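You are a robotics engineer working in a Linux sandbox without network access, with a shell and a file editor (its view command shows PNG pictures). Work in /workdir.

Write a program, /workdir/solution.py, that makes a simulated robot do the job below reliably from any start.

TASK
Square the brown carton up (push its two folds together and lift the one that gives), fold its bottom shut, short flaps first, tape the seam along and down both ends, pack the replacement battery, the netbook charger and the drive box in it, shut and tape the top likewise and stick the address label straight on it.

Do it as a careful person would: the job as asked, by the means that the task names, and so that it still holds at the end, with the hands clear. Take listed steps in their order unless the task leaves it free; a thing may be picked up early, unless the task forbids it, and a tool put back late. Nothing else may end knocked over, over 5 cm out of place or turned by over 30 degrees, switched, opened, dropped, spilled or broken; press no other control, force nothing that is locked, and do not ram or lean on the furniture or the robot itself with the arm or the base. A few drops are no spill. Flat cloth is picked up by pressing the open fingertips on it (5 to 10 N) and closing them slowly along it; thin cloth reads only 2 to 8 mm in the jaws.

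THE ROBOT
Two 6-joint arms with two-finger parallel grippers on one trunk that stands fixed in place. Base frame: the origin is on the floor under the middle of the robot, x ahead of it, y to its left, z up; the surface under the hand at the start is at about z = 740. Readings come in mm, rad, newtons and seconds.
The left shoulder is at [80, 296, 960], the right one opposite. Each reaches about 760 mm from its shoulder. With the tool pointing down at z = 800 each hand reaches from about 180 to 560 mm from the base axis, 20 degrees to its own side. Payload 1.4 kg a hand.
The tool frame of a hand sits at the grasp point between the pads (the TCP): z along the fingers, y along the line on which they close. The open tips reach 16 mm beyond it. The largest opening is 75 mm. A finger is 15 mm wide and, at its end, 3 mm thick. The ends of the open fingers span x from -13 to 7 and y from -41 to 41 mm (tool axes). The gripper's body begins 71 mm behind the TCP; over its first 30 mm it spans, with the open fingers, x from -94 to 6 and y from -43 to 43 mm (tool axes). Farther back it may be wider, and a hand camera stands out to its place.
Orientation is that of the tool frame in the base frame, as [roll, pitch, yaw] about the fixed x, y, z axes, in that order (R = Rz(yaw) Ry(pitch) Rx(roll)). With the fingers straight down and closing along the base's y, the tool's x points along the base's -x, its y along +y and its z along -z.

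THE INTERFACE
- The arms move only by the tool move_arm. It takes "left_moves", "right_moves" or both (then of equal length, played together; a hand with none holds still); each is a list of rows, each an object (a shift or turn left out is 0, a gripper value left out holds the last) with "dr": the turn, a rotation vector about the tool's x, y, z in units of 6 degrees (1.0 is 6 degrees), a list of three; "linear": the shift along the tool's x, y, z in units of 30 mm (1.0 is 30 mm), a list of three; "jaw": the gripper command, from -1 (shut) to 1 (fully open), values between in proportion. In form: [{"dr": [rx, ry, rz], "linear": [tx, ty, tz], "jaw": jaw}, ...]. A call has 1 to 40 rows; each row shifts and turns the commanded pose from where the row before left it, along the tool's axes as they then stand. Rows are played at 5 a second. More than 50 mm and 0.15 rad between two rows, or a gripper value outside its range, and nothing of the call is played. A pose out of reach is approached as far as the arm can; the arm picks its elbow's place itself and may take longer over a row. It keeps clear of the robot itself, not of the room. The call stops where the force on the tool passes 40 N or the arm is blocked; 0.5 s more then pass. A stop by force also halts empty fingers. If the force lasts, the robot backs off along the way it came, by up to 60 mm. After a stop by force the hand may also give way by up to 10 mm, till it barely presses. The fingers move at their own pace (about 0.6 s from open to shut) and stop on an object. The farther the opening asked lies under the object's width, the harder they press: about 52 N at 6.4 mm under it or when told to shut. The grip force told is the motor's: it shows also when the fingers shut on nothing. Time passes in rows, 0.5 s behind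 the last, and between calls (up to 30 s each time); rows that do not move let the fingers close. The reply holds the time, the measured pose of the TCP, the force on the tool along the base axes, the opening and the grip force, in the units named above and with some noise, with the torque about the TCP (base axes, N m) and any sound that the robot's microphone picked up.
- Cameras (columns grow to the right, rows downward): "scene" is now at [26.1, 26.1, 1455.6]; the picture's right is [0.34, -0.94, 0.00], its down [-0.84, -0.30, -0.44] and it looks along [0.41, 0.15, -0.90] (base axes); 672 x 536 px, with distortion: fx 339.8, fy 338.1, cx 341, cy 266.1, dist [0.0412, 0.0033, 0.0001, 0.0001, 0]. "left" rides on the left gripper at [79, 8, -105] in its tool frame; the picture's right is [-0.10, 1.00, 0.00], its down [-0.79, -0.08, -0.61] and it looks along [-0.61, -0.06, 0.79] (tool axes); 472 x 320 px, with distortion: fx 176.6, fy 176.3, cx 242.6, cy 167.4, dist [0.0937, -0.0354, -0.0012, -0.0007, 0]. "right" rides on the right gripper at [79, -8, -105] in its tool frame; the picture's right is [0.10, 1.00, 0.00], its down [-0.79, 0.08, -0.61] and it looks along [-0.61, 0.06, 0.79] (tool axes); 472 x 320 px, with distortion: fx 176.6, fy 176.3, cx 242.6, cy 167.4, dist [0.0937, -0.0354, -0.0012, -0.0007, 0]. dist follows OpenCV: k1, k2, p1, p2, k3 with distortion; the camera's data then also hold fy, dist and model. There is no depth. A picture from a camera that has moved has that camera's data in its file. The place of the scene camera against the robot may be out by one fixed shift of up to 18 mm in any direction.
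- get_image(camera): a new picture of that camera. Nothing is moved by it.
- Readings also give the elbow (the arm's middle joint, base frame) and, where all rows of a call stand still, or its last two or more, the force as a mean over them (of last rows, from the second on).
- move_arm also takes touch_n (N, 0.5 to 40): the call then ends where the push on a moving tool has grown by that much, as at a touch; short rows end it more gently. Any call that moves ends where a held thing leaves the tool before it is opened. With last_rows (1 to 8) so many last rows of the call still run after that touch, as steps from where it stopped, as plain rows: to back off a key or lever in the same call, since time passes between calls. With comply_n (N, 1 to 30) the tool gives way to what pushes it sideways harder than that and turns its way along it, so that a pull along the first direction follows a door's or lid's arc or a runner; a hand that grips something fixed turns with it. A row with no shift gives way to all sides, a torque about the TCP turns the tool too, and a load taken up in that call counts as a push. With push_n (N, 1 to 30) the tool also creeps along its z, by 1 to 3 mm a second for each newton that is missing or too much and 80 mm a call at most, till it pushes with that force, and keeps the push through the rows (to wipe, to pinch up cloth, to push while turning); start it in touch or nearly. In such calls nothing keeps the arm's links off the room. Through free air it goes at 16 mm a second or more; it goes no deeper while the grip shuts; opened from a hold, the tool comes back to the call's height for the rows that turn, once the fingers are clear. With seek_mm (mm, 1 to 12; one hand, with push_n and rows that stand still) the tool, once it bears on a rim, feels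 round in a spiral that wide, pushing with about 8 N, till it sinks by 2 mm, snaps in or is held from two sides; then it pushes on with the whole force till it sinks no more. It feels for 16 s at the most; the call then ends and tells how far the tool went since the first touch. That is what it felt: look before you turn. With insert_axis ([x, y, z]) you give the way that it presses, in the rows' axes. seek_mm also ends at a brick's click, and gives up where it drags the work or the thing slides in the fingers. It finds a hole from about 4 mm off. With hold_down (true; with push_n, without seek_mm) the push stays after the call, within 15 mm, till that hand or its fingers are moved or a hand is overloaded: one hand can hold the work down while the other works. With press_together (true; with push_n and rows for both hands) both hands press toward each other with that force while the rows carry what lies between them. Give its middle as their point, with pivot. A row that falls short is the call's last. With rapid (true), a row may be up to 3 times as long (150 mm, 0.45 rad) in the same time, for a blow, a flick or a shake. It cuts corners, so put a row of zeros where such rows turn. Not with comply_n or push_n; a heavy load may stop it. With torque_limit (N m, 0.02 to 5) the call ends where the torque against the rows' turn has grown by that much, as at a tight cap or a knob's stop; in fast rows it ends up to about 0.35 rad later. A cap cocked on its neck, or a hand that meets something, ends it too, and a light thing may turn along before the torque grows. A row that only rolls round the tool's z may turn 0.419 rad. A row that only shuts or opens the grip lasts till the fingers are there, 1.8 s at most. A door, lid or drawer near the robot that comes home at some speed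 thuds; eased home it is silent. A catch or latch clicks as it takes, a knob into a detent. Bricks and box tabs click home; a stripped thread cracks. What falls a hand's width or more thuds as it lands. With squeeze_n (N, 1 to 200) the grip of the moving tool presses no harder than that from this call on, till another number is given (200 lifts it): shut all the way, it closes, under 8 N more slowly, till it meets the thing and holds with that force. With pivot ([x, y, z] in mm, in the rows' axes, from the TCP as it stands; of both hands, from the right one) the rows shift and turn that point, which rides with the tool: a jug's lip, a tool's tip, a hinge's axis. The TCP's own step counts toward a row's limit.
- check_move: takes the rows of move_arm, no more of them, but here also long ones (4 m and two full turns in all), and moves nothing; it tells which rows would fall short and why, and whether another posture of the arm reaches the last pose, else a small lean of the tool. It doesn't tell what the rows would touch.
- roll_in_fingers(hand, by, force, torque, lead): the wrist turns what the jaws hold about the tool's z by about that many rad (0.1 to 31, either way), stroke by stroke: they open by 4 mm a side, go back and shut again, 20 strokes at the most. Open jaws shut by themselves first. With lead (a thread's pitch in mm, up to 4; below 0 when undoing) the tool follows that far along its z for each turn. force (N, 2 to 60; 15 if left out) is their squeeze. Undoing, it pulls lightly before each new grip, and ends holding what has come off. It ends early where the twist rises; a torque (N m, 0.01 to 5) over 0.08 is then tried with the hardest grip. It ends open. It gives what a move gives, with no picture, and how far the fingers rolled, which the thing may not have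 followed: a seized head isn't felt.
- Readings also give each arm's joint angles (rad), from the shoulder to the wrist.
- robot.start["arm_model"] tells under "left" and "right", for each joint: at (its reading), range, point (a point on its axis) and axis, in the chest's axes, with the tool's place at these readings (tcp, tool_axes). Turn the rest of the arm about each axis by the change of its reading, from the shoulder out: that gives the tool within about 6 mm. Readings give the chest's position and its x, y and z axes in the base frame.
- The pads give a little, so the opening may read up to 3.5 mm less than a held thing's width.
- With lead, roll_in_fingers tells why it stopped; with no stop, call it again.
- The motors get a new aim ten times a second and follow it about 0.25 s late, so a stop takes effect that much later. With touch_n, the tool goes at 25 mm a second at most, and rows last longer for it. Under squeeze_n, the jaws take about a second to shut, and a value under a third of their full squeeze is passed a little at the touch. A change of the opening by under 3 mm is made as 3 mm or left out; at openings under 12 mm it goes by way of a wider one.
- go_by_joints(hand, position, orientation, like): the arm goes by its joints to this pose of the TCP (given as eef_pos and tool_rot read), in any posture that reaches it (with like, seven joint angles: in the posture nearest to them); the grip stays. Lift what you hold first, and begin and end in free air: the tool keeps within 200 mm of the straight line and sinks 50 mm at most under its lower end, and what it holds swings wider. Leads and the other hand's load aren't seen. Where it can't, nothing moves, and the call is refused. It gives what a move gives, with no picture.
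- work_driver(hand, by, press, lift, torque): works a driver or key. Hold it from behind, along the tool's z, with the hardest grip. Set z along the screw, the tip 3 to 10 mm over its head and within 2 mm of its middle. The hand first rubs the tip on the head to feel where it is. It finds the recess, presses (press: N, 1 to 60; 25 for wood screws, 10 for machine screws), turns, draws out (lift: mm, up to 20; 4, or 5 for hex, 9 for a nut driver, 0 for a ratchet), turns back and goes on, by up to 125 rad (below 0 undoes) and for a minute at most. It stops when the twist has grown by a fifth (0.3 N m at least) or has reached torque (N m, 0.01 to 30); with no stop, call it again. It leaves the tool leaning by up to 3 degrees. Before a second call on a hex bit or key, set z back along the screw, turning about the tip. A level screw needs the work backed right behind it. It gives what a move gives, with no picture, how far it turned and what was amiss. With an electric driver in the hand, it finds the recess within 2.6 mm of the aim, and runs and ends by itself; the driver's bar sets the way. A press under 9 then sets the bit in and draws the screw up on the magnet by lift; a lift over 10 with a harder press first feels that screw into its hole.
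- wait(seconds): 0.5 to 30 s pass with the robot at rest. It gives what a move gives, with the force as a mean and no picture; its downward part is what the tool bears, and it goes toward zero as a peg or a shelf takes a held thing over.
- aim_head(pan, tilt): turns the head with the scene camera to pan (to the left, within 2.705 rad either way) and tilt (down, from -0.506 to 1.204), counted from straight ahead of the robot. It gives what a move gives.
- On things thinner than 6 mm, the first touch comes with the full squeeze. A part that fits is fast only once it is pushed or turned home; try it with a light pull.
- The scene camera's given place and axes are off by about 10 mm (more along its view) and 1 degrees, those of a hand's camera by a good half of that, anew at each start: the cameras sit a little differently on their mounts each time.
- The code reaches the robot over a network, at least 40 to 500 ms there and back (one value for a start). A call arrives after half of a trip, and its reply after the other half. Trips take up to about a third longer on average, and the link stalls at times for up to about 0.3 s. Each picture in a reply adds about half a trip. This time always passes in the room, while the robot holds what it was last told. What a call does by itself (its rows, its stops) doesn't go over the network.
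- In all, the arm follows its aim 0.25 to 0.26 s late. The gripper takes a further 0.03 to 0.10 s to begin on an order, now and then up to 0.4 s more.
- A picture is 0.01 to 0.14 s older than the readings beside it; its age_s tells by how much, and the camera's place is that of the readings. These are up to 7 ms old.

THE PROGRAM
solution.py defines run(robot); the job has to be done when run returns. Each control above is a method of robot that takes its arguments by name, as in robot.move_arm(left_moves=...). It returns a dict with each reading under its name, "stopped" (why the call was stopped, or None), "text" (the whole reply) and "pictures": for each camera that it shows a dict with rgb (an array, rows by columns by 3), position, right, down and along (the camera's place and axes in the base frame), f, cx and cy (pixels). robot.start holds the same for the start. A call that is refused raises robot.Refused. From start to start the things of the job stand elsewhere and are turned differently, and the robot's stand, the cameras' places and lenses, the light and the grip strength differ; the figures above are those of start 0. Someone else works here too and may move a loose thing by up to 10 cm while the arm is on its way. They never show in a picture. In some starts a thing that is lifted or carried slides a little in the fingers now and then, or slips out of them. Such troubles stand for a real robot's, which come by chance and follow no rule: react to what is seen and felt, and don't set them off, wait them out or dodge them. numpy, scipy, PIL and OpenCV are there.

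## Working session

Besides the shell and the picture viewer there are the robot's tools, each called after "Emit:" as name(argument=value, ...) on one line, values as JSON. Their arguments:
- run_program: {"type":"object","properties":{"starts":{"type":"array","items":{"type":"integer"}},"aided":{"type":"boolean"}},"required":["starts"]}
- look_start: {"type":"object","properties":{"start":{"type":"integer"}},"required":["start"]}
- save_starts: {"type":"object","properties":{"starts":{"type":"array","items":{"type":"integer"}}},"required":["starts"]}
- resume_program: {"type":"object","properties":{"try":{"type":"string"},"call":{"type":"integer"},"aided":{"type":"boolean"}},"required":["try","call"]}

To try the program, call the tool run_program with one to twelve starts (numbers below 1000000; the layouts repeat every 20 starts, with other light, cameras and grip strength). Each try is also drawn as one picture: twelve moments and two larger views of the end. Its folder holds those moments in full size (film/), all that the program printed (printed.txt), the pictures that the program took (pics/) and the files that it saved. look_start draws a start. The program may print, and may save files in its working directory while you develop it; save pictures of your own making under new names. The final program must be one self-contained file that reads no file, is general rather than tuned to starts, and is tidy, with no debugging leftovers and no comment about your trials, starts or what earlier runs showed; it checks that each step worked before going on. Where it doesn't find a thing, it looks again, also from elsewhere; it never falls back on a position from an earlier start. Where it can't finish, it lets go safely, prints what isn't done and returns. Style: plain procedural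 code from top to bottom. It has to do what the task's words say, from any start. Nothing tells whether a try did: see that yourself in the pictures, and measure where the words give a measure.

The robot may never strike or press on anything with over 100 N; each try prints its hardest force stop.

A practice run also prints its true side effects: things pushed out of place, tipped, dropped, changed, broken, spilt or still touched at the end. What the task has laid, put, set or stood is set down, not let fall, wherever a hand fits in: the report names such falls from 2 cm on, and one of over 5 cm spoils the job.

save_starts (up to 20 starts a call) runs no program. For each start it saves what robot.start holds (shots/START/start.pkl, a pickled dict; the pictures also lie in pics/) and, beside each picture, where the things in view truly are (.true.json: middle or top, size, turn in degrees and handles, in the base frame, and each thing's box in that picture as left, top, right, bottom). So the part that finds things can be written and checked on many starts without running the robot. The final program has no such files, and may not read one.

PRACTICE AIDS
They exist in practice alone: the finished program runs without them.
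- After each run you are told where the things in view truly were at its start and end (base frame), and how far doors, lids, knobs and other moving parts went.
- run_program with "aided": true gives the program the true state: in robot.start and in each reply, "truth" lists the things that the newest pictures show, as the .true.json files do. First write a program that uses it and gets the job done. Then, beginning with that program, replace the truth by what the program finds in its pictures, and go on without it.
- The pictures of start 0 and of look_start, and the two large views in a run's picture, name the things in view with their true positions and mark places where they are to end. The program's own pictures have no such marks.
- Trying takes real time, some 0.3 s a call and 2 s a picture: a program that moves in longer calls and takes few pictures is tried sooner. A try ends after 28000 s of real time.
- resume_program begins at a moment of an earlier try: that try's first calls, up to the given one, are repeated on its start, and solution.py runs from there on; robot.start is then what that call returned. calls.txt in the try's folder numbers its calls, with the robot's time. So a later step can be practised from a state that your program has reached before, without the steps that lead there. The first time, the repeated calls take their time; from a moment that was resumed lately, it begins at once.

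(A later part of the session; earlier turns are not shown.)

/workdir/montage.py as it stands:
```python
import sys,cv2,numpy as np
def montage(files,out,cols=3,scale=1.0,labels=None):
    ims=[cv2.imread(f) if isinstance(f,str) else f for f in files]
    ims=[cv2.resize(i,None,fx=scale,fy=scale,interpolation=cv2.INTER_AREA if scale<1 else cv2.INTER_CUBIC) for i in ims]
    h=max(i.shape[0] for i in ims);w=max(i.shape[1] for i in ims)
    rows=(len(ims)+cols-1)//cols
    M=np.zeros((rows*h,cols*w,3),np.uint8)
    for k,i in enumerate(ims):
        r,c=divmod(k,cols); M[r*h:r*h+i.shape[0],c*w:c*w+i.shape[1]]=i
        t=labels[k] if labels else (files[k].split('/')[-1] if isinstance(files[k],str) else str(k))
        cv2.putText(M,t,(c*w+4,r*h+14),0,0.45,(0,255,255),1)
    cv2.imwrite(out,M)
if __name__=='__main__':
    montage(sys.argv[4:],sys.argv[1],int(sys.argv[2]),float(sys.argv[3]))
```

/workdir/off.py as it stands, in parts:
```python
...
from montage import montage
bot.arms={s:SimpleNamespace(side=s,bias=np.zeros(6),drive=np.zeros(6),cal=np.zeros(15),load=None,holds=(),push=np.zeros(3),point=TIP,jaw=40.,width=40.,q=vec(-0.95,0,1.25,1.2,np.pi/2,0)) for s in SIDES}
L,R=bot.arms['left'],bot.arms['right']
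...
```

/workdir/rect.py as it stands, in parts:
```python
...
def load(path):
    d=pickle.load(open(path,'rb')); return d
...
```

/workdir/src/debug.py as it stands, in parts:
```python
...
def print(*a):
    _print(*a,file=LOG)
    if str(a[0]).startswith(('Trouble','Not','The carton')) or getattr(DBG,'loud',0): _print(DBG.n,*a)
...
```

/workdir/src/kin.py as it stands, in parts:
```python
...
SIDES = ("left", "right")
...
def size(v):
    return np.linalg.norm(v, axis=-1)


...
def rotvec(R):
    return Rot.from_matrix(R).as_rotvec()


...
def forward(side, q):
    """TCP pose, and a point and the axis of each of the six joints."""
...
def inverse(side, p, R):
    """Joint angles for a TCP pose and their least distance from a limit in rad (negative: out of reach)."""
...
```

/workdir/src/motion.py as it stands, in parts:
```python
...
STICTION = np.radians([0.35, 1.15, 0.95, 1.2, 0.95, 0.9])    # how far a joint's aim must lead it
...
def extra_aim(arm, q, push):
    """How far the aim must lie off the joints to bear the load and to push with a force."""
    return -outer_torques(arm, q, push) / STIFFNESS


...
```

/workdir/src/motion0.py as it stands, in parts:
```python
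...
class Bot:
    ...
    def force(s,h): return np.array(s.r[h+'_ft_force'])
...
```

Emit:
run_program(starts=[20,25,53,24], aided=true)

```text
start 20: the program ran to its end; ended at 1232 s after 582 calls; force stops 0; side effects: none; picture: runs/076_start20/film.png
truly, at the start (base frame, mm): brown carton middle [264.0, 34.0, 742.0], turned -82.0 degrees; replacement battery middle [210.0, 329.0, 749.0], turned 90.0 degrees; brown carton inside top [225.0, 28.0, 813.0], turned -82.0 degrees; netbook charger middle [510.0, 138.0, 754.0], turned -58.0 degrees; drive box middle [352.0, 397.0, 751.0], turned 164.0 degrees; address label middle [607.0, -85.0, 815.0], turned -101.0 degrees; brown carton back wall middle [284.0, -105.0, 751.0], turned to 178.0 degrees (shut 90.0, open 0.0); brown carton back bottom flap middle [203.0, -116.0, 751.0], turned to 0.0 degrees (shut 90.0, open 0.0); brown carton back top flap middle [364.0, -93.0, 751.0], turned to 0.0 degrees (shut 90.0, open 0.0); brown carton left wall middle [259.0, 74.0, 748.0], turned to 2.0 degrees (shut 90.0, open 0.0); brown carton front bottom flap middle [184.0, 22.0, 742.0], turned to 0.0 degrees (shut 90.0, open 0.0); brown carton front top flap middle [345.0, 45.0, 742.0], turned to 0.0 degrees (shut 90.0, open 0.0); brown carton left bottom flap middle [182.0, 63.0, 748.0], turned to 0.0 degrees (shut 90.0, open 0.0); brown carton left top flap middle [335.0, 84.0, 748.0], turned to 0.0 degrees (shut 90.0, open 0.0); red tape gun middle [401.0, -272.0, 769.0], turned 11.0 degrees; label feeder middle [633.0, -90.0, 777.0], turned -101.0 degrees
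truly, at the end (base frame, mm): brown carton middle [403.0, 5.0, 856.0], turned -18.0 degrees; replacement battery middle [210.0, 329.0, 749.0], turned 90.0 degrees; brown carton inside top [425.0, 73.0, 896.0], turned -18.0 degrees; netbook charger middle [530.0, 300.0, 754.0], turned -57.0 degrees; drive box middle [352.0, 397.0, 751.0], turned 164.0 degrees; address label middle [607.0, -85.0, 815.0], turned -101.0 degrees; folded blue t-shirt middle [313.0, -630.0, 771.0], turned -89.0 degrees; folded grey t-shirt middle [305.0, -638.0, 750.0], turned -91.0 degrees
truly, parts that move: brown carton back wall turns from 90 (shut) to 0 (open) degrees: 178 at the start, 45 to 178 on the way, 92.8 at the end; brown carton back bottom flap turns from 90 (shut) to 0 (open) degrees: 0 at the start, -10.8 to 90.3 on the way, 53.2 at the end; brown carton back top flap turns from 90 (shut) to 0 (open) degrees: 0 at the start, -0.1 to 3.7 on the way, 3.7 at the end; brown carton left wall turns from 90 (shut) to 0 (open) degrees: 2 at the start, 2 to 135 on the way, 87.2 at the end; brown carton front bottom flap turns from 90 (shut) to 0 (open) degrees: 0 at the start, -2.2 to 90.4 on the way, 52.9 at the end; brown carton front top flap turns from 90 (shut) to 0 (open) degrees: 0 at the start, -1 to 4.3 on the way, 1.3 at the end; brown carton left bottom flap turns from 90 (shut) to 0 (open) degrees: 0 at the start, 0 to 149.2 on the way, 89.9 at the end; brown carton left top flap turns from 90 (shut) to 0 (open) degrees: 0 at the start, 0 to 2.1 on the way, 1.2 at the end
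429 Trouble: the tape gun ran off its way
492 Trouble: the tape gun ran off its way
563 Trouble: the tape gun ran off its way
582 Not done 6 tape the bottom

start 25: the program ran to its end; ended at 973 s after 495 calls; force stops 0; side effects: none; picture: runs/076_start25/film.png
truly, at the start (base frame, mm): brown carton middle [390.0, -6.0, 742.0], turned -105.0 degrees; replacement battery middle [387.0, 358.0, 749.0], turned 150.0 degrees; brown carton inside top [351.0, 4.0, 813.0], turned -105.0 degrees; netbook charger middle [255.0, 175.0, 754.0], turned 107.0 degrees; drive box middle [561.0, 193.0, 751.0], turned 71.0 degrees; address label middle [544.0, -154.0, 815.0], turned -105.0 degrees; brown carton back bottom flap middle [274.0, -120.0, 751.0], turned to 0.0 degrees (shut 90.0, open 0.0); brown carton back wall middle [353.0, -141.0, 751.0], turned to 178.0 degrees (shut 90.0, open 0.0); brown carton front bottom flap middle [311.0, 15.0, 742.0], turned to 0.0 degrees (shut 90.0, open 0.0); brown carton left bottom flap middle [325.0, 53.0, 748.0], turned to 0.0 degrees (shut 90.0, open 0.0); brown carton left wall middle [400.0, 32.0, 748.0], turned to 2.0 degrees (shut 90.0, open 0.0); brown carton back top flap middle [431.0, -163.0, 751.0], turned to 0.0 degrees (shut 90.0, open 0.0); brown carton front top flap middle [468.0, -28.0, 742.0], turned to 0.0 degrees (shut 90.0, open 0.0); brown carton left top flap middle [475.0, 12.0, 748.0], turned to 0.0 degrees (shut 90.0, open 0.0); label feeder middle [569.0, -160.0, 777.0], turned -105.0 degrees
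truly, at the end (base frame, mm): brown carton middle [412.0, -26.0, 856.0], turned -26.0 degrees; replacement battery middle [387.0, 358.0, 749.0], turned 150.0 degrees; brown carton inside top [443.0, 39.0, 896.0], turned -26.0 degrees; netbook charger middle [267.0, 323.0, 754.0], turned 108.0 degrees; drive box middle [541.0, 322.0, 751.0], turned 94.0 degrees; address label middle [544.0, -154.0, 815.0], turned -105.0 degrees; folded blue t-shirt middle [363.0, -730.0, 771.0], turned -89.0 degrees; folded grey t-shirt middle [355.0, -738.0, 750.0], turned -91.0 degrees
truly, parts that move: brown carton back bottom flap turns from 90 (shut) to 0 (open) degrees: 0 at the start, -9.1 to 90.4 on the way, 90.3 at the end; brown carton back wall turns from 90 (shut) to 0 (open) degrees: 178 at the start, 45 to 178 on the way, 92.7 at the end; brown carton front bottom flap turns from 90 (shut) to 0 (open) degrees: 0 at the start, -0.4 to 90.3 on the way, 90.3 at the end; brown carton left bottom flap turns from 90 (shut) to 0 (open) degrees: 0 at the start, 0 to 148.8 on the way, 90.1 at the end; brown carton left wall turns from 90 (shut) to 0 (open) degrees: 2 at the start, 2 to 135 on the way, 87.3 at the end; brown carton back top flap turns from 90 (shut) to 0 (open) degrees: 0 at the start, -0.2 to 2.4 on the way, 0.7 at the end; brown carton front top flap turns from 90 (shut) to 0 (open) degrees: 0 at the start, -1.7 to 4.8 on the way, 1.3 at the end; brown carton left top flap turns from 90 (shut) to 0 (open) degrees: 0 at the start, 0 to 0.6 on the way, 0.6 at the end
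370 Trouble: the right arm was stopped on its way: stopped in row 40 (right hand): the arm was blocked; the commanded pose is now the measured one
399 Trouble: the right arm was stopped on its way: stopped in row 40 (right hand): the arm was blocked; the commanded pose is now the measured one
476 Trouble: the tape gun ran off its way
495 Not done 6 tape the bottom

start 53: the program ran to its end; ended at 764 s after 368 calls; force stops 0; side effects: none; picture: runs/076_start53/film.png
truly, at the start (base frame, mm): brown carton middle [249.0, 105.0, 742.0], turned -74.0 degrees; replacement battery middle [371.0, 323.0, 749.0], turned 168.0 degrees; brown carton inside top [211.0, 94.0, 813.0], turned -74.0 degrees; netbook charger middle [498.0, 48.0, 754.0], turned 109.0 degrees; drive box middle [516.0, 206.0, 751.0], turned 175.0 degrees; address label middle [506.0, -178.0, 815.0], turned -98.0 degrees; brown carton left top flap middle [313.0, 165.0, 748.0], turned to 0.0 degrees (shut 90.0, open 0.0); brown carton front top flap middle [328.0, 127.0, 742.0], turned to 0.0 degrees (shut 90.0, open 0.0); red tape gun middle [460.0, -357.0, 769.0], turned 2.0 degrees; brown carton left wall middle [238.0, 143.0, 748.0], turned to 2.0 degrees (shut 90.0, open 0.0); brown carton left bottom flap middle [164.0, 122.0, 748.0], turned to 0.0 degrees (shut 90.0, open 0.0); folded blue t-shirt middle [313.0, -680.0, 771.0], turned -89.0 degrees; brown carton front bottom flap middle [171.0, 83.0, 742.0], turned to 0.0 degrees (shut 90.0, open 0.0); brown carton back top flap middle [366.0, -8.0, 751.0], turned to 0.0 degrees (shut 90.0, open 0.0); folded grey t-shirt middle [305.0, -688.0, 750.0], turned -91.0 degrees; brown carton back wall middle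 [287.0, -30.0, 751.0], turned to 178.0 degrees (shut 90.0, open 0.0)
truly, at the end (base frame, mm): brown carton middle [441.0, 80.0, 742.0], turned -100.0 degrees; replacement battery middle [371.0, 323.0, 749.0], turned 168.0 degrees; netbook charger middle [550.0, 330.0, 754.0], turned 114.0 degrees; drive box middle [331.0, -115.0, 751.0], turned -163.0 degrees; address label middle [506.0, -178.0, 815.0], turned -98.0 degrees; folded blue t-shirt middle [313.0, -680.0, 771.0], turned -89.0 degrees; folded grey t-shirt middle [305.0, -688.0, 750.0], turned -91.0 degrees
truly, parts that move: brown carton left top flap turns from 90 (shut) to 0 (open) degrees: 0 at the start, 0 to 6.2 on the way, 1.3 at the end; brown carton front top flap turns from 90 (shut) to 0 (open) degrees: 0 at the start, 0 to 0.2 on the way, 0.2 at the end; brown carton left wall turns from 90 (shut) to 0 (open) degrees: 2 at the start, 2 to 135 on the way, 90.1 at the end; brown carton left bottom flap turns from 90 (shut) to 0 (open) degrees: 0 at the start, 0 to 0 on the way, 0 at the end; brown carton front bottom flap turns from 90 (shut) to 0 (open) degrees: 0 at the start, 0 to 5.9 on the way, 0.7 at the end; brown carton back top flap turns from 90 (shut) to 0 (open) degrees: 0 at the start, 0 to 0.1 on the way, 0.1 at the end; brown carton back wall turns from 90 (shut) to 0 (open) degrees: 178 at the start, 45 to 178 on the way, 89.9 at the end; brown carton right bottom flap turns from 90 (shut) to 0 (open) degrees: -0 at the start, -0.2 to -0 on the way, -0.2 at the end
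319 Trouble: the jaws missed the carton's flap
342 Trouble: the jaws missed the carton's flap
366 Trouble: the jaws missed the carton's flap
368 Not done 2 stand it bottom up

start 24: the program ran to its end; ended at 1149 s after 612 calls; force stops 0; side effects: none; picture: runs/076_start24/film.png
truly, at the start (base frame, mm): replacement battery middle [287.0, 257.0, 749.0], turned -142.0 degrees; brown carton inside top [222.0, -94.0, 813.0], turned -65.0 degrees; netbook charger middle [301.0, 116.0, 754.0], turned -121.0 degrees; drive box middle [479.0, 121.0, 751.0], turned -20.0 degrees; address label middle [578.0, -246.0, 815.0], turned -94.0 degrees; brown carton back wall middle [318.0, -203.0, 751.0], turned to 178.0 degrees (shut 90.0, open 0.0); brown carton back top flap middle [391.0, -168.0, 751.0], turned to 0.0 degrees (shut 90.0, open 0.0); brown carton back bottom flap middle [244.0, -238.0, 751.0], turned to 0.0 degrees (shut 90.0, open 0.0); brown carton left wall middle [241.0, -40.0, 748.0], turned to 2.0 degrees (shut 90.0, open 0.0); brown carton front top flap middle [331.0, -42.0, 742.0], turned to 0.0 degrees (shut 90.0, open 0.0); brown carton front bottom flap middle [184.0, -111.0, 742.0], turned to 0.0 degrees (shut 90.0, open 0.0); brown carton left top flap middle [311.0, -7.0, 748.0], turned to 0.0 degrees (shut 90.0, open 0.0); brown carton left bottom flap middle [171.0, -74.0, 748.0], turned to 0.0 degrees (shut 90.0, open 0.0); label feeder middle [604.0, -248.0, 777.0], turned -94.0 degrees; red tape gun middle [438.0, -473.0, 769.0], turned -3.0 degrees
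truly, at the end (base frame, mm): brown carton middle [393.0, -118.0, 856.0], turned -31.0 degrees; replacement battery middle [287.0, 257.0, 749.0], turned -142.0 degrees; brown carton inside top [430.0, -56.0, 896.0], turned -31.0 degrees; netbook charger middle [296.0, 132.0, 754.0], turned -143.0 degrees; drive box middle [476.0, 179.0, 751.0], turned -20.0 degrees; address label middle [578.0, -246.0, 815.0], turned -94.0 degrees; red tape gun middle [377.0, -512.0, 769.0], turned 14.0 degrees; folded blue t-shirt middle [313.0, -780.0, 771.0], turned -89.0 degrees; folded grey t-shirt middle [305.0, -788.0, 750.0], turned -91.0 degrees
truly, parts that move: brown carton back wall turns from 90 (shut) to 0 (open) degrees: 178 at the start, 45 to 178 on the way, 92.8 at the end; brown carton back top flap turns from 90 (shut) to 0 (open) degrees: 0 at the start, -0.4 to 2.2 on the way, 0.1 at the end; brown carton back bottom flap turns from 90 (shut) to 0 (open) degrees: 0 at the start, -5.6 to 90.4 on the way, 90.3 at the end; brown carton left wall turns from 90 (shut) to 0 (open) degrees: 2 at the start, 2 to 135 on the way, 87.2 at the end; brown carton front top flap turns from 90 (shut) to 0 (open) degrees: 0 at the start, -0.9 to 4.9 on the way, 0.7 at the end; brown carton front bottom flap turns from 90 (shut) to 0 (open) degrees: 0 at the start, 0 to 90.3 on the way, 90.3 at the end; brown carton left top flap turns from 90 (shut) to 0 (open) degrees: 0 at the start, 0 to 4.1 on the way, 1.2 at the end; brown carton left bottom flap turns from 90 (shut) to 0 (open) degrees: 0 at the start, 0 to 150.6 on the way, 90 at the end
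428 Trouble: the tape gun ran off its way
511 Trouble: the tape gun ran off its way
597 Trouble: the tape gun ran off its way
612 Not done 6 tape the bottom
```

```bash
cd /workdir; sed -n '/===== 5/,/Trouble/p' runs/076_start20/log.txt | cut -c1-170; echo; sed -n '/===== 6/,/Trouble/p' runs/076_start24/log.txt | cut -c1-170;  echo; sed -n '/===== 6/,$p' runs/076_start25/log.txt | cut -c1-170 | head -70
```

```text
===== 5 lay the tape gun ready t 724.7
   fit leaflet scene 0.56 0.56 0.56 [717.8 207.9 -85.8]
ready [ 402.7 -274.8   10.8] [ 402.7 -274.8   60.8] 22.487249257661073 [74.5]
take gun right 21.8
   in hand gun ('right',) [0.8] [-0.7 -0.1  1.2 -0.  -1.1 -0.3]
#386  gun true [404.0, -261.0, 769.0] 61.0 0 mine [ 404.3 -263.3   60.6]
#387 done c [444.  82. 856.] -19.0 n [   0    0 -100] bbf:52 fbf:52 lw:87
== checkpoint 6 call 387
===== 6 tape the bottom t 779.8
   fit leaflet scene 0.56 0.55 0.55 [718.1 207.9 -85.8]
take gun right 21.8
    l p [379.6 112.2 918.2] err [0.8 1.1 1.1] [ 0.5 -0.4 -0.2] felt [  0.1  -0.5 -16.6] F [ 0. -0. 22.] w 30.4
34.999999999999986 [ 79.2  -0.  177.1]
#412 held c [444.  82. 856.] -19.0 n [   0    0 -100] lw:87
  [414] STOP stopped in row 3 (right hand): the arm was blocked; the commanded pose is now the measured one
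   in hand gun ('right', 'left', 'scene') [0.8 0.  0.7] [ 0.8 -0.1 -0.6 -0.5  1.1  0.1]
      centre [ 595.7   22.9 1058.2] true [592.0, 30.0, 1060.0] z [-35.3 -93.5   3.3] roller [576.   25.  909.8] {'yaw': -26.0, 'tilt': 89, 'foot_top_z': [896.0, 1224.0], 
  [422] STOP stopped in row 6 (right hand): the arm was blocked; the commanded pose is now the measured one
    r p [ 577.4   32.1 1019.5] err [0. 0. 0.] [0. 0. 0.] felt [-0.4 -0.  -4.4] F [-0. -0. -2.] w 21.8
    r p [ 577.4   32.1 1019.5] err [0. 0. 0.] [0. 0. 0.] felt [-0.4 -0.  -4.4] F [-0. -0. -2.] w 21.8
   (-134, -36) [-10. -11.   4.] [1. 3. 1.]
   (-126, -36) [ 3. -3. -3.] [1. 3. 1.]
  [425] heard: rip
   (-125, -36) [-2. -4.  1.] [7. 3. 2.]
   (-125, -26) [ 1. -1.  2.] [6. 3. 2.]
  [427] heard: rip
   (-125, -13) [ 1. -1.  2.] [5. 3. 2.]
   (-126, -11) [-5. -5. 10.] [1. 3. 1.]
  [429] STOP stopped in row 9 (right hand): the arm was blocked; the commanded pose is now the measured one
   (-126, 18) [  6.  19. -22.] [ 0.  0. -4.]
Trouble: the tape gun ran off its way

===== 6 tape the bottom t 673.5
take gun right 21.8
   fit carton scene 0.56 0.35 0.35 [432.2 -60.4 148.5 161.   88.5  85.3  53.   53.8   1. ]
    l p [372.4 -15.6 921.4] err [2.6 1.2 4.2] [ 0.1 -0.8  0.8] felt [  0.3  -0.7 -17.4] F [-0.  1. 22.] w 30.4
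34.999999999999986 [ 79.2  -0.  177.1]
#389 held c [428. -50. 856.] -31.0 n [   0    0 -100] lw:87
   in hand gun ('right', 'left', 'scene') [0.8 0.1 0.7] [-5.8 -0.3 -2.6 -0.1 -0.2 -0.2]
      centre [ 579.6 -136.8 1072.9] true [574.0, -125.0, 1077.0] z [-50.3 -86.4   0.3] roller [ 569.  -131.1  923.6] {'yaw': -26.0, 'tilt': 91, 'foot_top_z': [912.0, 1242
    r p [ 556.9 -125.  1039.9] err [  3.5  -1.4 -16.1] [-0.2  1.6 -0.1] felt [-0. -0.  0.] F [ 1.  0. -9.] w 21.8
    r p [ 554.4 -122.8 1061.3] err [1.  0.9 5.2] [ 0.1 -0.6  0.1] felt [-0.  -0.   0.1] F [-7. -2. -6.] w 21.8
   (-134, -36) [ 4.  1. -6.] [-0.  1.  1.]
   (-126, -36) [ 2.  1. -9.] [1. 2. 3.]
  [407] heard: rip
   (-125, -36) [-3. -1. -6.] [7. 3. 4.]
  [408] heard: rip
   (-125, -26) [-1.  5. -8.] [7. 3. 5.]
  [409] heard: rip
   (-125, -13) [ 0. -3.  4.] [5. 2. 3.]
   (-126, -11) [ 1. -7. 11.] [0. 1. 2.]
   (-126, 18) [-0.  2. -7.] [1. 2. 3.]
   (-102, 19) [2. 2. 0.] [0. 1. 2.]
   (-97, 13) [ 2.  3. -5.] [0. 2. 2.]
  [414] heard: rip
   (-95, 12) [ 5.  1. -2.] [ 1.  2. -4.]
  [415] heard: rip
   (-85, 12) [ 2.  1. -0.] [ 1.  1. -9.]
  [419] heard: rip
   (-55, 12) [ 1.  3. -0.] [  1.   1. -10.]
  [420] heard: rip, rip
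   (-20, 12) [-1.  2.  1.] [  1.   0. -10.]
  [421] heard: rip, rip
   (20, 12) [-3.  2.  1.] [  1.  -0. -10.]
  [425] STOP stopped in row 6 (left hand): the arm was blocked (hand on something outside); the commanded pose is now the measured one
    l p [543.8 -40.3 917.8] err [-1.1  3.5 -7.1] [1.6 1.1 0.8] felt [-0.  0.  0.] F [ 2. -0.  2.] w 0.0
  [426] heard: rip, rip
   (60, 12) [-18.  -5.   4.] [ 7.  6. -5.]
   (85, 12) [ -9. -14.   4.] [11. 12. -1.]
   (98, 12) [  7. -27.  19.] [10. 14. -0.]
Trouble: the tape gun ran off its way

===== 6 tape the bottom t 674.1
   fit leaflet scene 0.62 0.63 0.63 [777.7 115.2 -88.5]
   fit gun right 0.66 [ 481.2 -432.4   46. ]
take gun right 21.9
  [370] STOP stopped in row 40 (right hand): the arm was blocked; the commanded pose is now the measured one
Trouble: the right arm was stopped on its way: stopped in row 40 (right hand): the arm was blocked; the commanded pose is now the measured one
   in hand gun ('right',) [0.7] [-1.1 -0.1  6.5  0.   3.8 -0.3]
   fit gun right 0.52 0.52 0.52 [ 482.9 -434.    45. ]
#383  gun true [472.0, -426.0, 769.0] 45.0 0 mine [ 482.9 -434.    45. ]
   fit leaflet scene 0.59 0.62 0.62 [777.7 115.2 -88.5]
   fit gun right 0.69 [ 482.8 -430.8   45. ]
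take gun right 21.9
  [399] STOP stopped in row 40 (right hand): the arm was blocked; the commanded pose is now the measured one
Trouble: the right arm was stopped on its way: stopped in row 40 (right hand): the arm was blocked; the commanded pose is now the measured one
   in hand gun ('right',) [0.7] [-0.5 -0.2  5.9  0.   3.3 -0.3]
   fit gun right 0.60 0.60 0.58 [ 484.5 -432.7   41.7]
#411  gun true [472.0, -426.0, 769.0] 42.0 0 mine [ 484.5 -432.7   41.7]
   fit leaflet scene 0.61 0.62 0.62 [777.7 115.2 -88.5]
take gun right 21.9
   fit carton scene 0.61 0.59 0.60 [456.   35.2 154.1 161.   88.6  85.7  48.4  49.5   2.8]
    l p [389.9  72.  919.6] err [ 0.5 -0.   2.5] [ 0.1 -0.6 -0.3] felt [  0.3  -0.4 -17. ] F [ 0.  0. 20.] w 29.5
34.999999999999986 [ 79.2  -0.  177.1]
#438 held c [446.  38. 856.] -26.0 n [   0    0 -100] lw:87
   in hand gun ('right', 'left', 'scene') [0.8 0.  0.8] [-1.2  0.   1.1 -0.6 -0.1  0.1]
      centre [ 606.8  -32.6 1074.7] true [599.0, -27.0, 1077.0] z [-43.8 -89.9   0.3] roller [594.9 -27.4 925.5] {'yaw': -25.0, 'tilt': 90, 'foot_top_z': [913.0, 1242.0],
    r p [ 584.7  -18.  1026.7] err [  1.6  -0.5 -23.8] [-0.8  2.  -0.1] felt [ 0.  0. -0.] F [ 2. -0. -8.] w 21.9
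    r p [ 584.   -18.3 1052.4] err [ 0.9 -0.8  1.8] [ 0.  -0.3 -0.1] felt [-0.  0. -0.] F [ 0.  0. -8.] w 21.9
   (-134, -36) [ 0. -2.  1.] [0. 0. 0.]
  [453] heard: rip
   (-126, -36) [ 3.  0. -1.] [1. 0. 0.]
   (-125, -36) [-3.  2. -3.] [6. 1. 1.]
   (-125, -26) [-1.  1.  3.] [ 6. -0.  0.]
  [456] heard: rip
   (-125, -13) [ 0. -2.  1.] [5. 0. 1.]
   (-126, -11) [-3. -8. 11.] [-0.  1.  0.]
   (-126, 18) [  1.   9. -13.] [0. 1. 1.]
   (-102, 19) [0. 0. 1.] [ 0.  1. -0.]
   (-97, 13) [-1.  1. -1.] [ 0.  1. -1.]
  [461] heard: rip
   (-95, 12) [ 1. -0.  1.] [ 1.  1. -6.]
   (-85, 12) [-3.  0.  3.] [  1.   0. -11.]
  [466] heard: rip, rip
   (-55, 12) [-9.  2.  4.] [  2.   1. -11.]
  [467] heard: rip
   (-20, 12) [-10.   3.   4.] [  3.   2. -10.]
  [468] heard: rip, rip
   (20, 12) [-11.   1.   5.] [ 5.  4. -8.]
  [475] STOP stopped in row 6 (left hand): the arm was blocked (hand on something outside); the commanded pose is now the measured one
    l p [561.   63.1 916.8] err [-0.5  3.4 -6.3] [1.6 0.8 0.8] felt [ 0. -0. -0.] F [ 0. -1.  2.] w 0.0
  [476] heard: rip
   (60, 12) [-24.  -6.   7.] [13. 11. -3.]
Trouble: the tape gun ran off its way
  [478] heard: snap
  [481] right hand out of reach, approached as far as the arm can: row 8 (row 8: joint 6 at its end (1 is at the shoulder); short by 4.0 mm and 0.035 rad)
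    aims right [-29.  10.  94.  42.  66. 102.] [-31.  11.  94.  43.  65. 105.] [-33.  12.  94.  44.  64. 107.] [-35.  12.  93.  44.  64. 109.]
   in hand gun ('right',) [0.8] [-2.6 -0.1  6.1 -0.   2.8 -0.4]
   fit gun right 0.56 0.56 0.56 [ 485.9 -433.9   40.5]
#494  gun true [474.0, -426.0, 769.0] 41.0 0 mine [ 485.9 -433.9   40.5]
Not done 6 tape the bottom
```

```bash
cd /workdir && export OMP_NUM_THREADS=1 OPENBLAS_NUM_THREADS=1; cat > t28.py <<'E'
exec(open('off.py').read())
np.set_printoptions(precision=2)
for run in ('076_start20','076_start24','076_start25','076_start53'):
    D={s:[] for s in SIDES}; seen=set()
    for f in sorted(glob.glob(f'runs/{run}/v*.pkl')):
        d=pickle.load(open(f,'rb'))
        for s,a in d['arms'].items():
            key=(s,tuple(a['aim'][0].round(2)))
            if key in seen or a['push'].any(): continue
            seen.add(key); A=SimpleNamespace(**a)
            lead=inverse(s,*A.aim)[0]-A.q-extra_aim(A,A.q,A.push)
            D[s].append(np.r_[np.degrees(lead),A.drive,bool(A.load) and A.load[0]])
    for s in SIDES:
        M=np.array(D[s]); F=M[M[:,12]==0]
        up=[np.median(F[F[:,6+j]>0,j]) for j in range(6)]; dn=[np.median(F[F[:,6+j]<0,j]) for j in range(6)]
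        print(run,s,len(F),'stic',(np.array(up)-dn)/2,'bias',(np.array(up)+dn)/2)
        for r in M[M[:,12]>4][:5]: print('      gun lead',r[:6],r[6:12].astype(int))
E
python t28.py
```

```text
(no output)
```

```bash
cd /workdir && ls runs/076_start20 | head -30; ls runs/076_start20 | wc -l; cat t28.py | head -3; python t28.py; echo rc $?
```

```text
calls.txt
ck_1.pkl
ck_2.pkl
ck_3.pkl
ck_4.pkl
ck_5.pkl
ck_6.pkl
ck_survey.pkl
film
film.png
log.txt
pics
printed.txt
solution.py
v005_scene.pkl
v005_scene.png
v008_left.pkl
v008_left.png
v011_left.pkl
v011_left.png
v014_left.pkl
v014_left.png
v017_left.pkl
v017_left.png
v020_left.pkl
v020_left.png
v023_left.pkl
v023_left.png
v026_left.pkl
v026_left.png
158
exec(open('off.py').read())
np.set_printoptions(precision=2)
for run in ('076_start20','076_start24','076_start25','076_start53'):
rc 0
```

```bash
cd /workdir && sed -i '1a print=_print' off.py && sed -i 's/load=None,holds/load=None,held=None,holds/' off.py && rm -f log.txt; python t28.py
```

```text
076_start20 left 41 stic [0.31 1.52 0.98 1.2  0.81 0.76] bias [ 0.09  0.34 -0.14  0.04  0.03 -0.1 ]
076_start20 right 28 stic [0.43 1.22 0.68 1.26 0.7  0.93] bias [-0.09 -0.12 -0.04 -0.01  0.49 -0.62]
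      gun lead [-0.81  1.89 -1.11  0.57  0.23 -1.66] [ 1  1 -1  1 -1 -1]
      gun lead [ 0.19  0.34  4.22 -1.78 -0.65 -1.88] [ 1  1  1 -1 -1 -1]
      gun lead [-0.01  1.9   1.48  4.79  0.57  0.98] [0 0 0 0 0 0]
      gun lead [-1.75 -1.18  2.65  3.3   2.73 -2.21] [-1  1  1 -1  1  1]
      gun lead [ 0.36  1.87 -0.31  2.2  -0.43 -0.04] [ 1  1  1 -1 -1 -1]
076_start24 left 30 stic [0.31 1.21 0.86 1.07 0.84 0.39] bias [-0.08 -0.04  0.04 -0.21 -0.12 -0.05]
076_start24 right 34 stic [0.45 1.36 0.82 1.09 0.91 0.65] bias [-0.15 -0.05 -0.19 -0.09 -0.16 -0.18]
      gun lead [ 0.25  2.12 -1.23  1.02 -1.61 -0.33] [ 1  1 -1  1 -1 -1]
      gun lead [ 0.07  1.07  1.44 -1.44 -0.95  0.07] [ 1  1  1 -1 -1 -1]
      gun lead [-0.05 -1.1  -0.07  0.86  0.65 -0.89] [ 1 -1 -1  1  1 -1]
      gun lead [-5.28  1.89  1.83  6.49  8.85 -8.72] [-1  1  1 -1 -1  1]
      gun lead [ 2.09  4.59  3.37  6.96  1.87 -6.8 ] [ 1  1  1 -1 -1 -1]
076_start25 left 27 stic [0.35 1.11 0.68 1.26 1.02 0.53] bias [-0.02 -0.1   0.04 -0.13  0.01  0.  ]
076_start25 right 28 stic [0.27 1.35 0.98 0.87 1.07 0.81] bias [-0.06 -0.24 -0.12 -0.19  0.36 -0.65]
      gun lead [-0.56  1.68 -1.54  0.73  0.73 -0.81] [ 1  1 -1  1 -1 -1]
      gun lead [-2.23 -0.26  3.67  2.98  3.36 -2.26] [-1  1  1  1  1  1]
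      gun lead [-2.05 -0.    3.25  3.27  3.48 -2.19] [-1  1  1  1  1  1]
      gun lead [ 0.1   0.27  3.18  0.65 -0.7   0.29] [ 1  1  1 -1 -1 -1]
      gun lead [0.13 0.33 4.41 2.36 1.19 0.72] [1 1 1 1 1 1]
076_start53 left 32 stic [0.29 1.29 0.9  0.91 0.65 0.49] bias [-0.06 -0.28 -0.11 -0.04 -0.08  0.06]
076_start53 right 15 stic [0.35 1.47 0.7  1.1  0.68 0.68] bias [-0.03  0.04 -0.07  0.03 -0.14  0.05]
```

```bash
cd /workdir && cat > t28.py <<'E'
exec(open('off.py').read())
np.set_printoptions(precision=1)
for run in ('076_start20','076_start24','076_start25'):
    seen=set()
    for f in sorted(glob.glob(f'runs/{run}/v*.pkl')):
        d=pickle.load(open(f,'rb')); a=d['arms']['right']; A=SimpleNamespace(**a); key=tuple(a['aim'][0].round(2))
        if key in seen or not A.load or A.load[0]<4: continue
        seen.add(key); lead=inverse('right',*A.aim)[0]-A.q; p,Rm=forward('right',A.q)[:2]
        print(f[9:-4][:18],'q',np.degrees(A.q).round(),'lead',np.degrees(lead-A.drive*STICTION),'model',np.degrees(extra_aim(A,A.q,np.zeros(3))),'F',A.force.round(),'dp',(A.aim[0]-p).round(),'dr %.0f'%np.degrees(size(rotvec(Rm.T@A.aim[1]))))
E
python t28.py
```

```text
start20/v378_right q [  1.  25. 114.  36.  90. -56.] lead [-1.2 -0.3 -0.9 -1.1  0.3 -0.7] model [-0.  -1.1 -0.7 -0.5 -0.9  0.1] F [-7. -0. -4.] dp [10. -3.  2.] dr 1
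start20/v408_scene q [ 25.  35.  53.  19.  54. -28.] lead [-0.2 -2.8  1.8 -6.4 -0.1 -2.1] model [-0.  -2.  -1.5 -5.8 -0.4 -1.2] F [-0. -0. -2.] dp [ 3.  5. 24.] dr 9
start20/v416_right q [ 26.  34.  59.  21.  54. -26.] lead [-0.  -0.   0.  -0.6 -0.1  0. ] model [-0.  -1.9 -1.5 -5.4 -0.6 -0.9] F [ 0.  0. -2.] dp [1. 0. 2.] dr 1
start20/v436_right q [-17.  23. 128.  18.  67. 109.] lead [-1.4 -3.4  1.   3.1 -2.4 -2.8] model [-0.  -1.1 -0.7 -1.4 -4.1  0.3] F [ 0.  0. -0.] dp [-14.  -2.   6.] dr 1
start20/v469_scene q [ 24.  30.  60.  20.  55. -30.] lead [ 0.  -1.2 -2.8 -2.4  0.1 -0.4] model [-0.  -1.9 -1.5 -5.8 -0.5 -1.2] F [-3. -1. -4.] dp [ 3.  7. 28.] dr 6
start20/v478_right q [ 26.  33.  59.  21.  53. -26.] lead [-0.   0.  -0.2 -0.3 -0.  -0. ] model [-0.  -1.9 -1.5 -5.4 -0.6 -0.9] F [ 0.  0. -2.] dp [1. 0. 2.] dr 0
start20/v499_right q [-17.  22. 129.  16.  68. 112.] lead [-1.9 -3.5  0.9  3.5 -2.4 -3. ] model [-0.  -1.1 -0.8 -1.7 -4.1  0.3] F [-1. -1. -1.] dp [-15.  -5.   6.] dr 1
start20/v535_scene q [ 24.  30.  60.  19.  55. -30.] lead [-0.1 -1.  -2.9 -1.8  0.1 -0.2] model [-0.  -1.9 -1.5 -5.8 -0.4 -1.2] F [-5. -2. -6.] dp [ 3.  7. 24.] dr 6
start20/v548_right q [ 26.  34.  58.  21.  53. -26.] lead [ 0.  -0.   0.  -0.5  0.  -0. ] model [-0.  -1.9 -1.5 -5.4 -0.6 -1. ] F [-0. -0. -1.] dp [1. 0. 2.] dr 1
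start20/v570_right q [-18.  22. 130.  16.  68. 112.] lead [-1.5 -3.6  0.9  2.9 -2.8 -2.6] model [-0.  -1.1 -0.7 -1.6 -4.1  0.3] F [ 1. -0. -0.] dp [-13.  -2.   7.] dr 2
start24/v356_right q [-27.  41.  86.  50.  91. -64.] lead [-0.1 -0.4 -1.1 -0.4 -1.4  0.6] model [-0.  -1.3 -0.8 -0.2 -0.8  0. ] F [-6.  3. -2.] dp [10.  5.  1.] dr 2
start24/v385_scene q [ 12.  13.  85.  15.  49. -34.] lead [-0.3 -1.8 -1.  -5.7 -0.7 -0.2] model [-0.  -1.7 -1.5 -5.5 -0.7 -1.2] F [-0.  1. -1.] dp [ 8.  6. 30.] dr 9
start24/v394_right q [ 12.  14.  85.  15.  50. -33.] lead [-0.4 -1.6 -0.6 -5.8 -1.  -1.1] model [-0.  -1.7 -1.5 -5.4 -0.7 -1.1] F [-1.  0. -8.] dp [ 3. -1. 52.] dr 10
start24/v434_right q [-37.  37. 101.  30.  61. 112.] lead [-4.9 -0.6  0.   6.2  5.4 -9.3] model [-0.  -1.4 -0.9 -1.5 -4.4  0.3] F [-1. -2. -1.] dp [-45. -25. -20.] dr 6
start24/v477_scene q [  3.   8.  81.  15.  57. -36.] lead [ 1.7  1.7  0.8  1.8  2.6 -7.5] model [-0.  -1.7 -1.6 -6.3 -0.2 -1.6] F [-4. -1. -6.] dp [ 11.  11. -39.] dr 8
start24/v487_right q [ 11.  14.  85.  15.  49. -33.] lead [ 0.8  0.4  4.1  0.9  0.6 -5.8] model [-0.  -1.7 -1.5 -5.4 -0.7 -1.1] F [-6.  0. -9.] dp [ -2.  -3. -43.] dr 6
start24/v516_right q [-41.  35. 117.  30.  60. 111.] lead [-8.4 -1.7 -0.9  7.4  8.  -9.9] model [-0.  -1.1 -0.6 -0.3 -4.6 -0.3] F [-0.  2. -2.] dp [-60. -31.  -8.] dr 7
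start24/v561_scene q [  2.   7.  80.  16.  57. -38.] lead [ 2.1  2.2 -0.3  2.6  2.7 -7.6] model [-0.  -1.7 -1.6 -6.4 -0.2 -1.7] F [-6. -0. -7.] dp [ 13.  14. -36.] dr 8
start24/v571_right q [ 11.  14.  85.  14.  49. -33.] lead [ 0.9  0.4  4.   1.1  0.7 -6. ] model [-0.  -1.7 -1.5 -5.4 -0.7 -1.1] F [-5. -1. -6.] dp [ -3.   9. -35.] dr 5
start24/v604_right q [-55.  24. 124.  23.  72. 114.] lead [-0.1 -0.8 -0.7 -1.6 -3.6  0.4] model [-0.  -1.1 -0.8 -1.5 -3.8  0.2] F [-2.  5. -1.] dp [ 14. -14.  12.] dr 5
start25/v344_right q [-20.  44.  81.  53.  89. -63.] lead [-0.9 -0.8 -1.4 -0.6  0.7  0.1] model [-0.  -1.4 -0.8 -0.2 -0.9  0. ] F [-6.  2. -4.] dp [ 8. -7.  7.] dr 1
start25/v373_right q [-34.  42.  94.  38.  66. 105.] lead [-1.9 -2.8  1.9  1.  -1.9 -3. ] model [-0.  -1.4 -0.8 -0.7 -4.3  0.2] F [ 0.  1. -2.] dp [-24.  -1.   0.] dr 3
start25/v402_right q [-34.  41.  95.  37.  66. 106.] lead [-1.7 -2.5  1.5  1.2 -1.7 -2.9] model [-0.  -1.4 -0.8 -0.9 -4.3  0.2] F [ 0.  0. -2.] dp [-22.  -1.  -0.] dr 3
start25/v434_scene q [ 19.  26.  66.  19.  55. -31.] lead [-0.3 -2.8  0.7 -3.8 -0.2 -0. ] model [-0.  -1.9 -1.5 -5.7 -0.5 -1.2] F [-3. -1. -4.] dp [ 0.  4. 21.] dr 6
start25/v444_right q [ 21.  28.  66.  18.  53. -27.] lead [-0.2 -2.7  2.  -4.2 -0.4 -1.1] model [-0.  -1.9 -1.5 -5.4 -0.6 -1. ] F [ 1.  0. -1.] dp [-1. -1.  2.] dr 2
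start25/v485_right q [-36.  38. 100.  37.  68. 106.] lead [-0.  -0.7 -1.  -1.  -3.9  0.5] model [-0.  -1.3 -0.8 -0.8 -4.1  0.1] F [-5.  5. -3.] dp [10. -2. 10.] dr 3
```

```bash
cd /workdir && cat > t28.py <<'E'
exec(open('off.py').read())
np.set_printoptions(precision=1)
rows=[]
for run in glob.glob('runs/0[5-7]*'):
    seen=set()
    for f in sorted(glob.glob(f'{run}/*.pkl')):
        d=pickle.load(open(f,'rb'))
        for s,a in d.get('arms',{}).items():
            if 'aim' not in a: continue
            A=SimpleNamespace(**a); key=tuple(a['aim'][0].round(2))
            if key in seen: continue
            seen.add(key); lead=inverse(s,*A.aim)[0]-A.q; p,Rm=forward(s,A.q)[:2]
            rows.append((np.degrees(size(rotvec(Rm.T@A.aim[1]))),size(A.aim[0]-p),f[5:-4],s,np.degrees(lead),A.force.round(),bool(A.load)))
rows.sort(key=lambda r:-r[0])
for r in [r for r in rows if not r[6]][:8]+[r for r in rows if r[6]][:8]: print('dr %.1f dp %.0f'%r[:2],*r[2:])
E
python t28.py; grep -B3 -h "STOP" runs/0[5-7][0-5]*/printed.txt | grep -B1 -A0 blocked | cut -c1-170 | head -20
```

```text
dr 47.7 dp 241 076_start20/v512_scene left [ 50.2  20.6 -70.1  35.3  66.6  -4.4] [ 0.  0. -2.] False
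dr 45.4 dp 216 076_start20/v478_right left [-0.6  8.4 12.5 24.4 -1.7 -0.9] [-2.  0.  4.] False
dr 44.3 dp 145 076_start20/v520_right left [ 41.4  44.9 -62.4  35.5  53.5 -13.4] [-2.  0. -4.] False
dr 43.7 dp 109 076_start20/v499_right left [  9.    4.2 -36.4  35.4  44.5  -3.3] [ 2. -1.  0.] False
dr 25.2 dp 79 076_start20/v450_scene left [ 21.7  14.9 -34.   22.4  32.7  -0.7] [-0.  1. -4.] False
dr 25.2 dp 102 076_start20/v469_scene left [-0.9  9.2  1.4 14.6 -2.   0.9] [-3.  3. -3.] False
dr 24.8 dp 123 058_start33/t1 left [ 0.2  5.   5.4 14.2 -6.8  1. ] [ 0.  0. 20.] False
dr 24.8 dp 122 057_start33/ck_h left [ 0.1  4.9  5.6 13.6 -6.6  0.2] [-0. -0. 20.] False
dr 25.4 dp 142 076_start24/t1 right [ 0.9  3.   9.2 12.8  0.8  0.7] [6. 0. 9.] True
dr 16.7 dp 81 076_start25/t1 right [ 0.7 -0.3  4.8 10.6 -0.2  3.2] [6. 2. 7.] True
dr 15.7 dp 62 058_start33/ck_i right [0.8 1.2 2.3 9.1 0.4 4.5] [5. 0. 8.] True
dr 14.4 dp 58 074_start33/t1 right [0.7 1.  1.9 8.7 1.1 3.7] [7. 2. 5.] True
dr 14.2 dp 57 073_start33/t1 right [0.6 1.1 1.8 8.9 1.1 3.4] [7. 1. 6.] True
dr 10.6 dp 62 069_start33/v871_right right [ 0.4 -2.9 -3.5 -2.3 -2.  -2. ] [ 0.  0. -6.] True
dr 10.3 dp 52 076_start24/v394_right right [-0.  -2.8 -1.6 -4.6 -0.1 -2. ] [-1.  0. -8.] True
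dr 9.9 dp 54 058_start33/v403_right right [ 0.5 -3.2 -0.8 -5.3 -2.  -0.2] [ 7.  2. -2.] True
     [-5.2  4.7 -1.2] [ 11. -10.   6.] [ 4.  -0.6 -5.3] [-0.  6. 10.]
  [713] STOP stopped in row 4 (left hand): the arm was blocked (hand on something outside); the commanded pose is now the measured one
--
  [664] hardest press of base, trunk or arm so far: 34 N
  [664] STOP stopped in row 3 (left hand): the arm was blocked (forearm on something outside); the commanded pose is now the measured one
--
  [727] hardest press of base, trunk or arm so far: 35 N
  [727] STOP stopped in row 3 (left hand): the arm was blocked (forearm on something outside); the commanded pose is now the measured one
--
  [762] hardest press of base, trunk or arm so far: 35 N
  [762] STOP stopped in row 4 (right hand): the arm was blocked (hand on something outside); the commanded pose is now the measured one
--
take gun right 21.8
  [865] STOP stopped in row 14 (left hand): the arm was blocked (hand on something outside); the commanded pose is now the measured one
```

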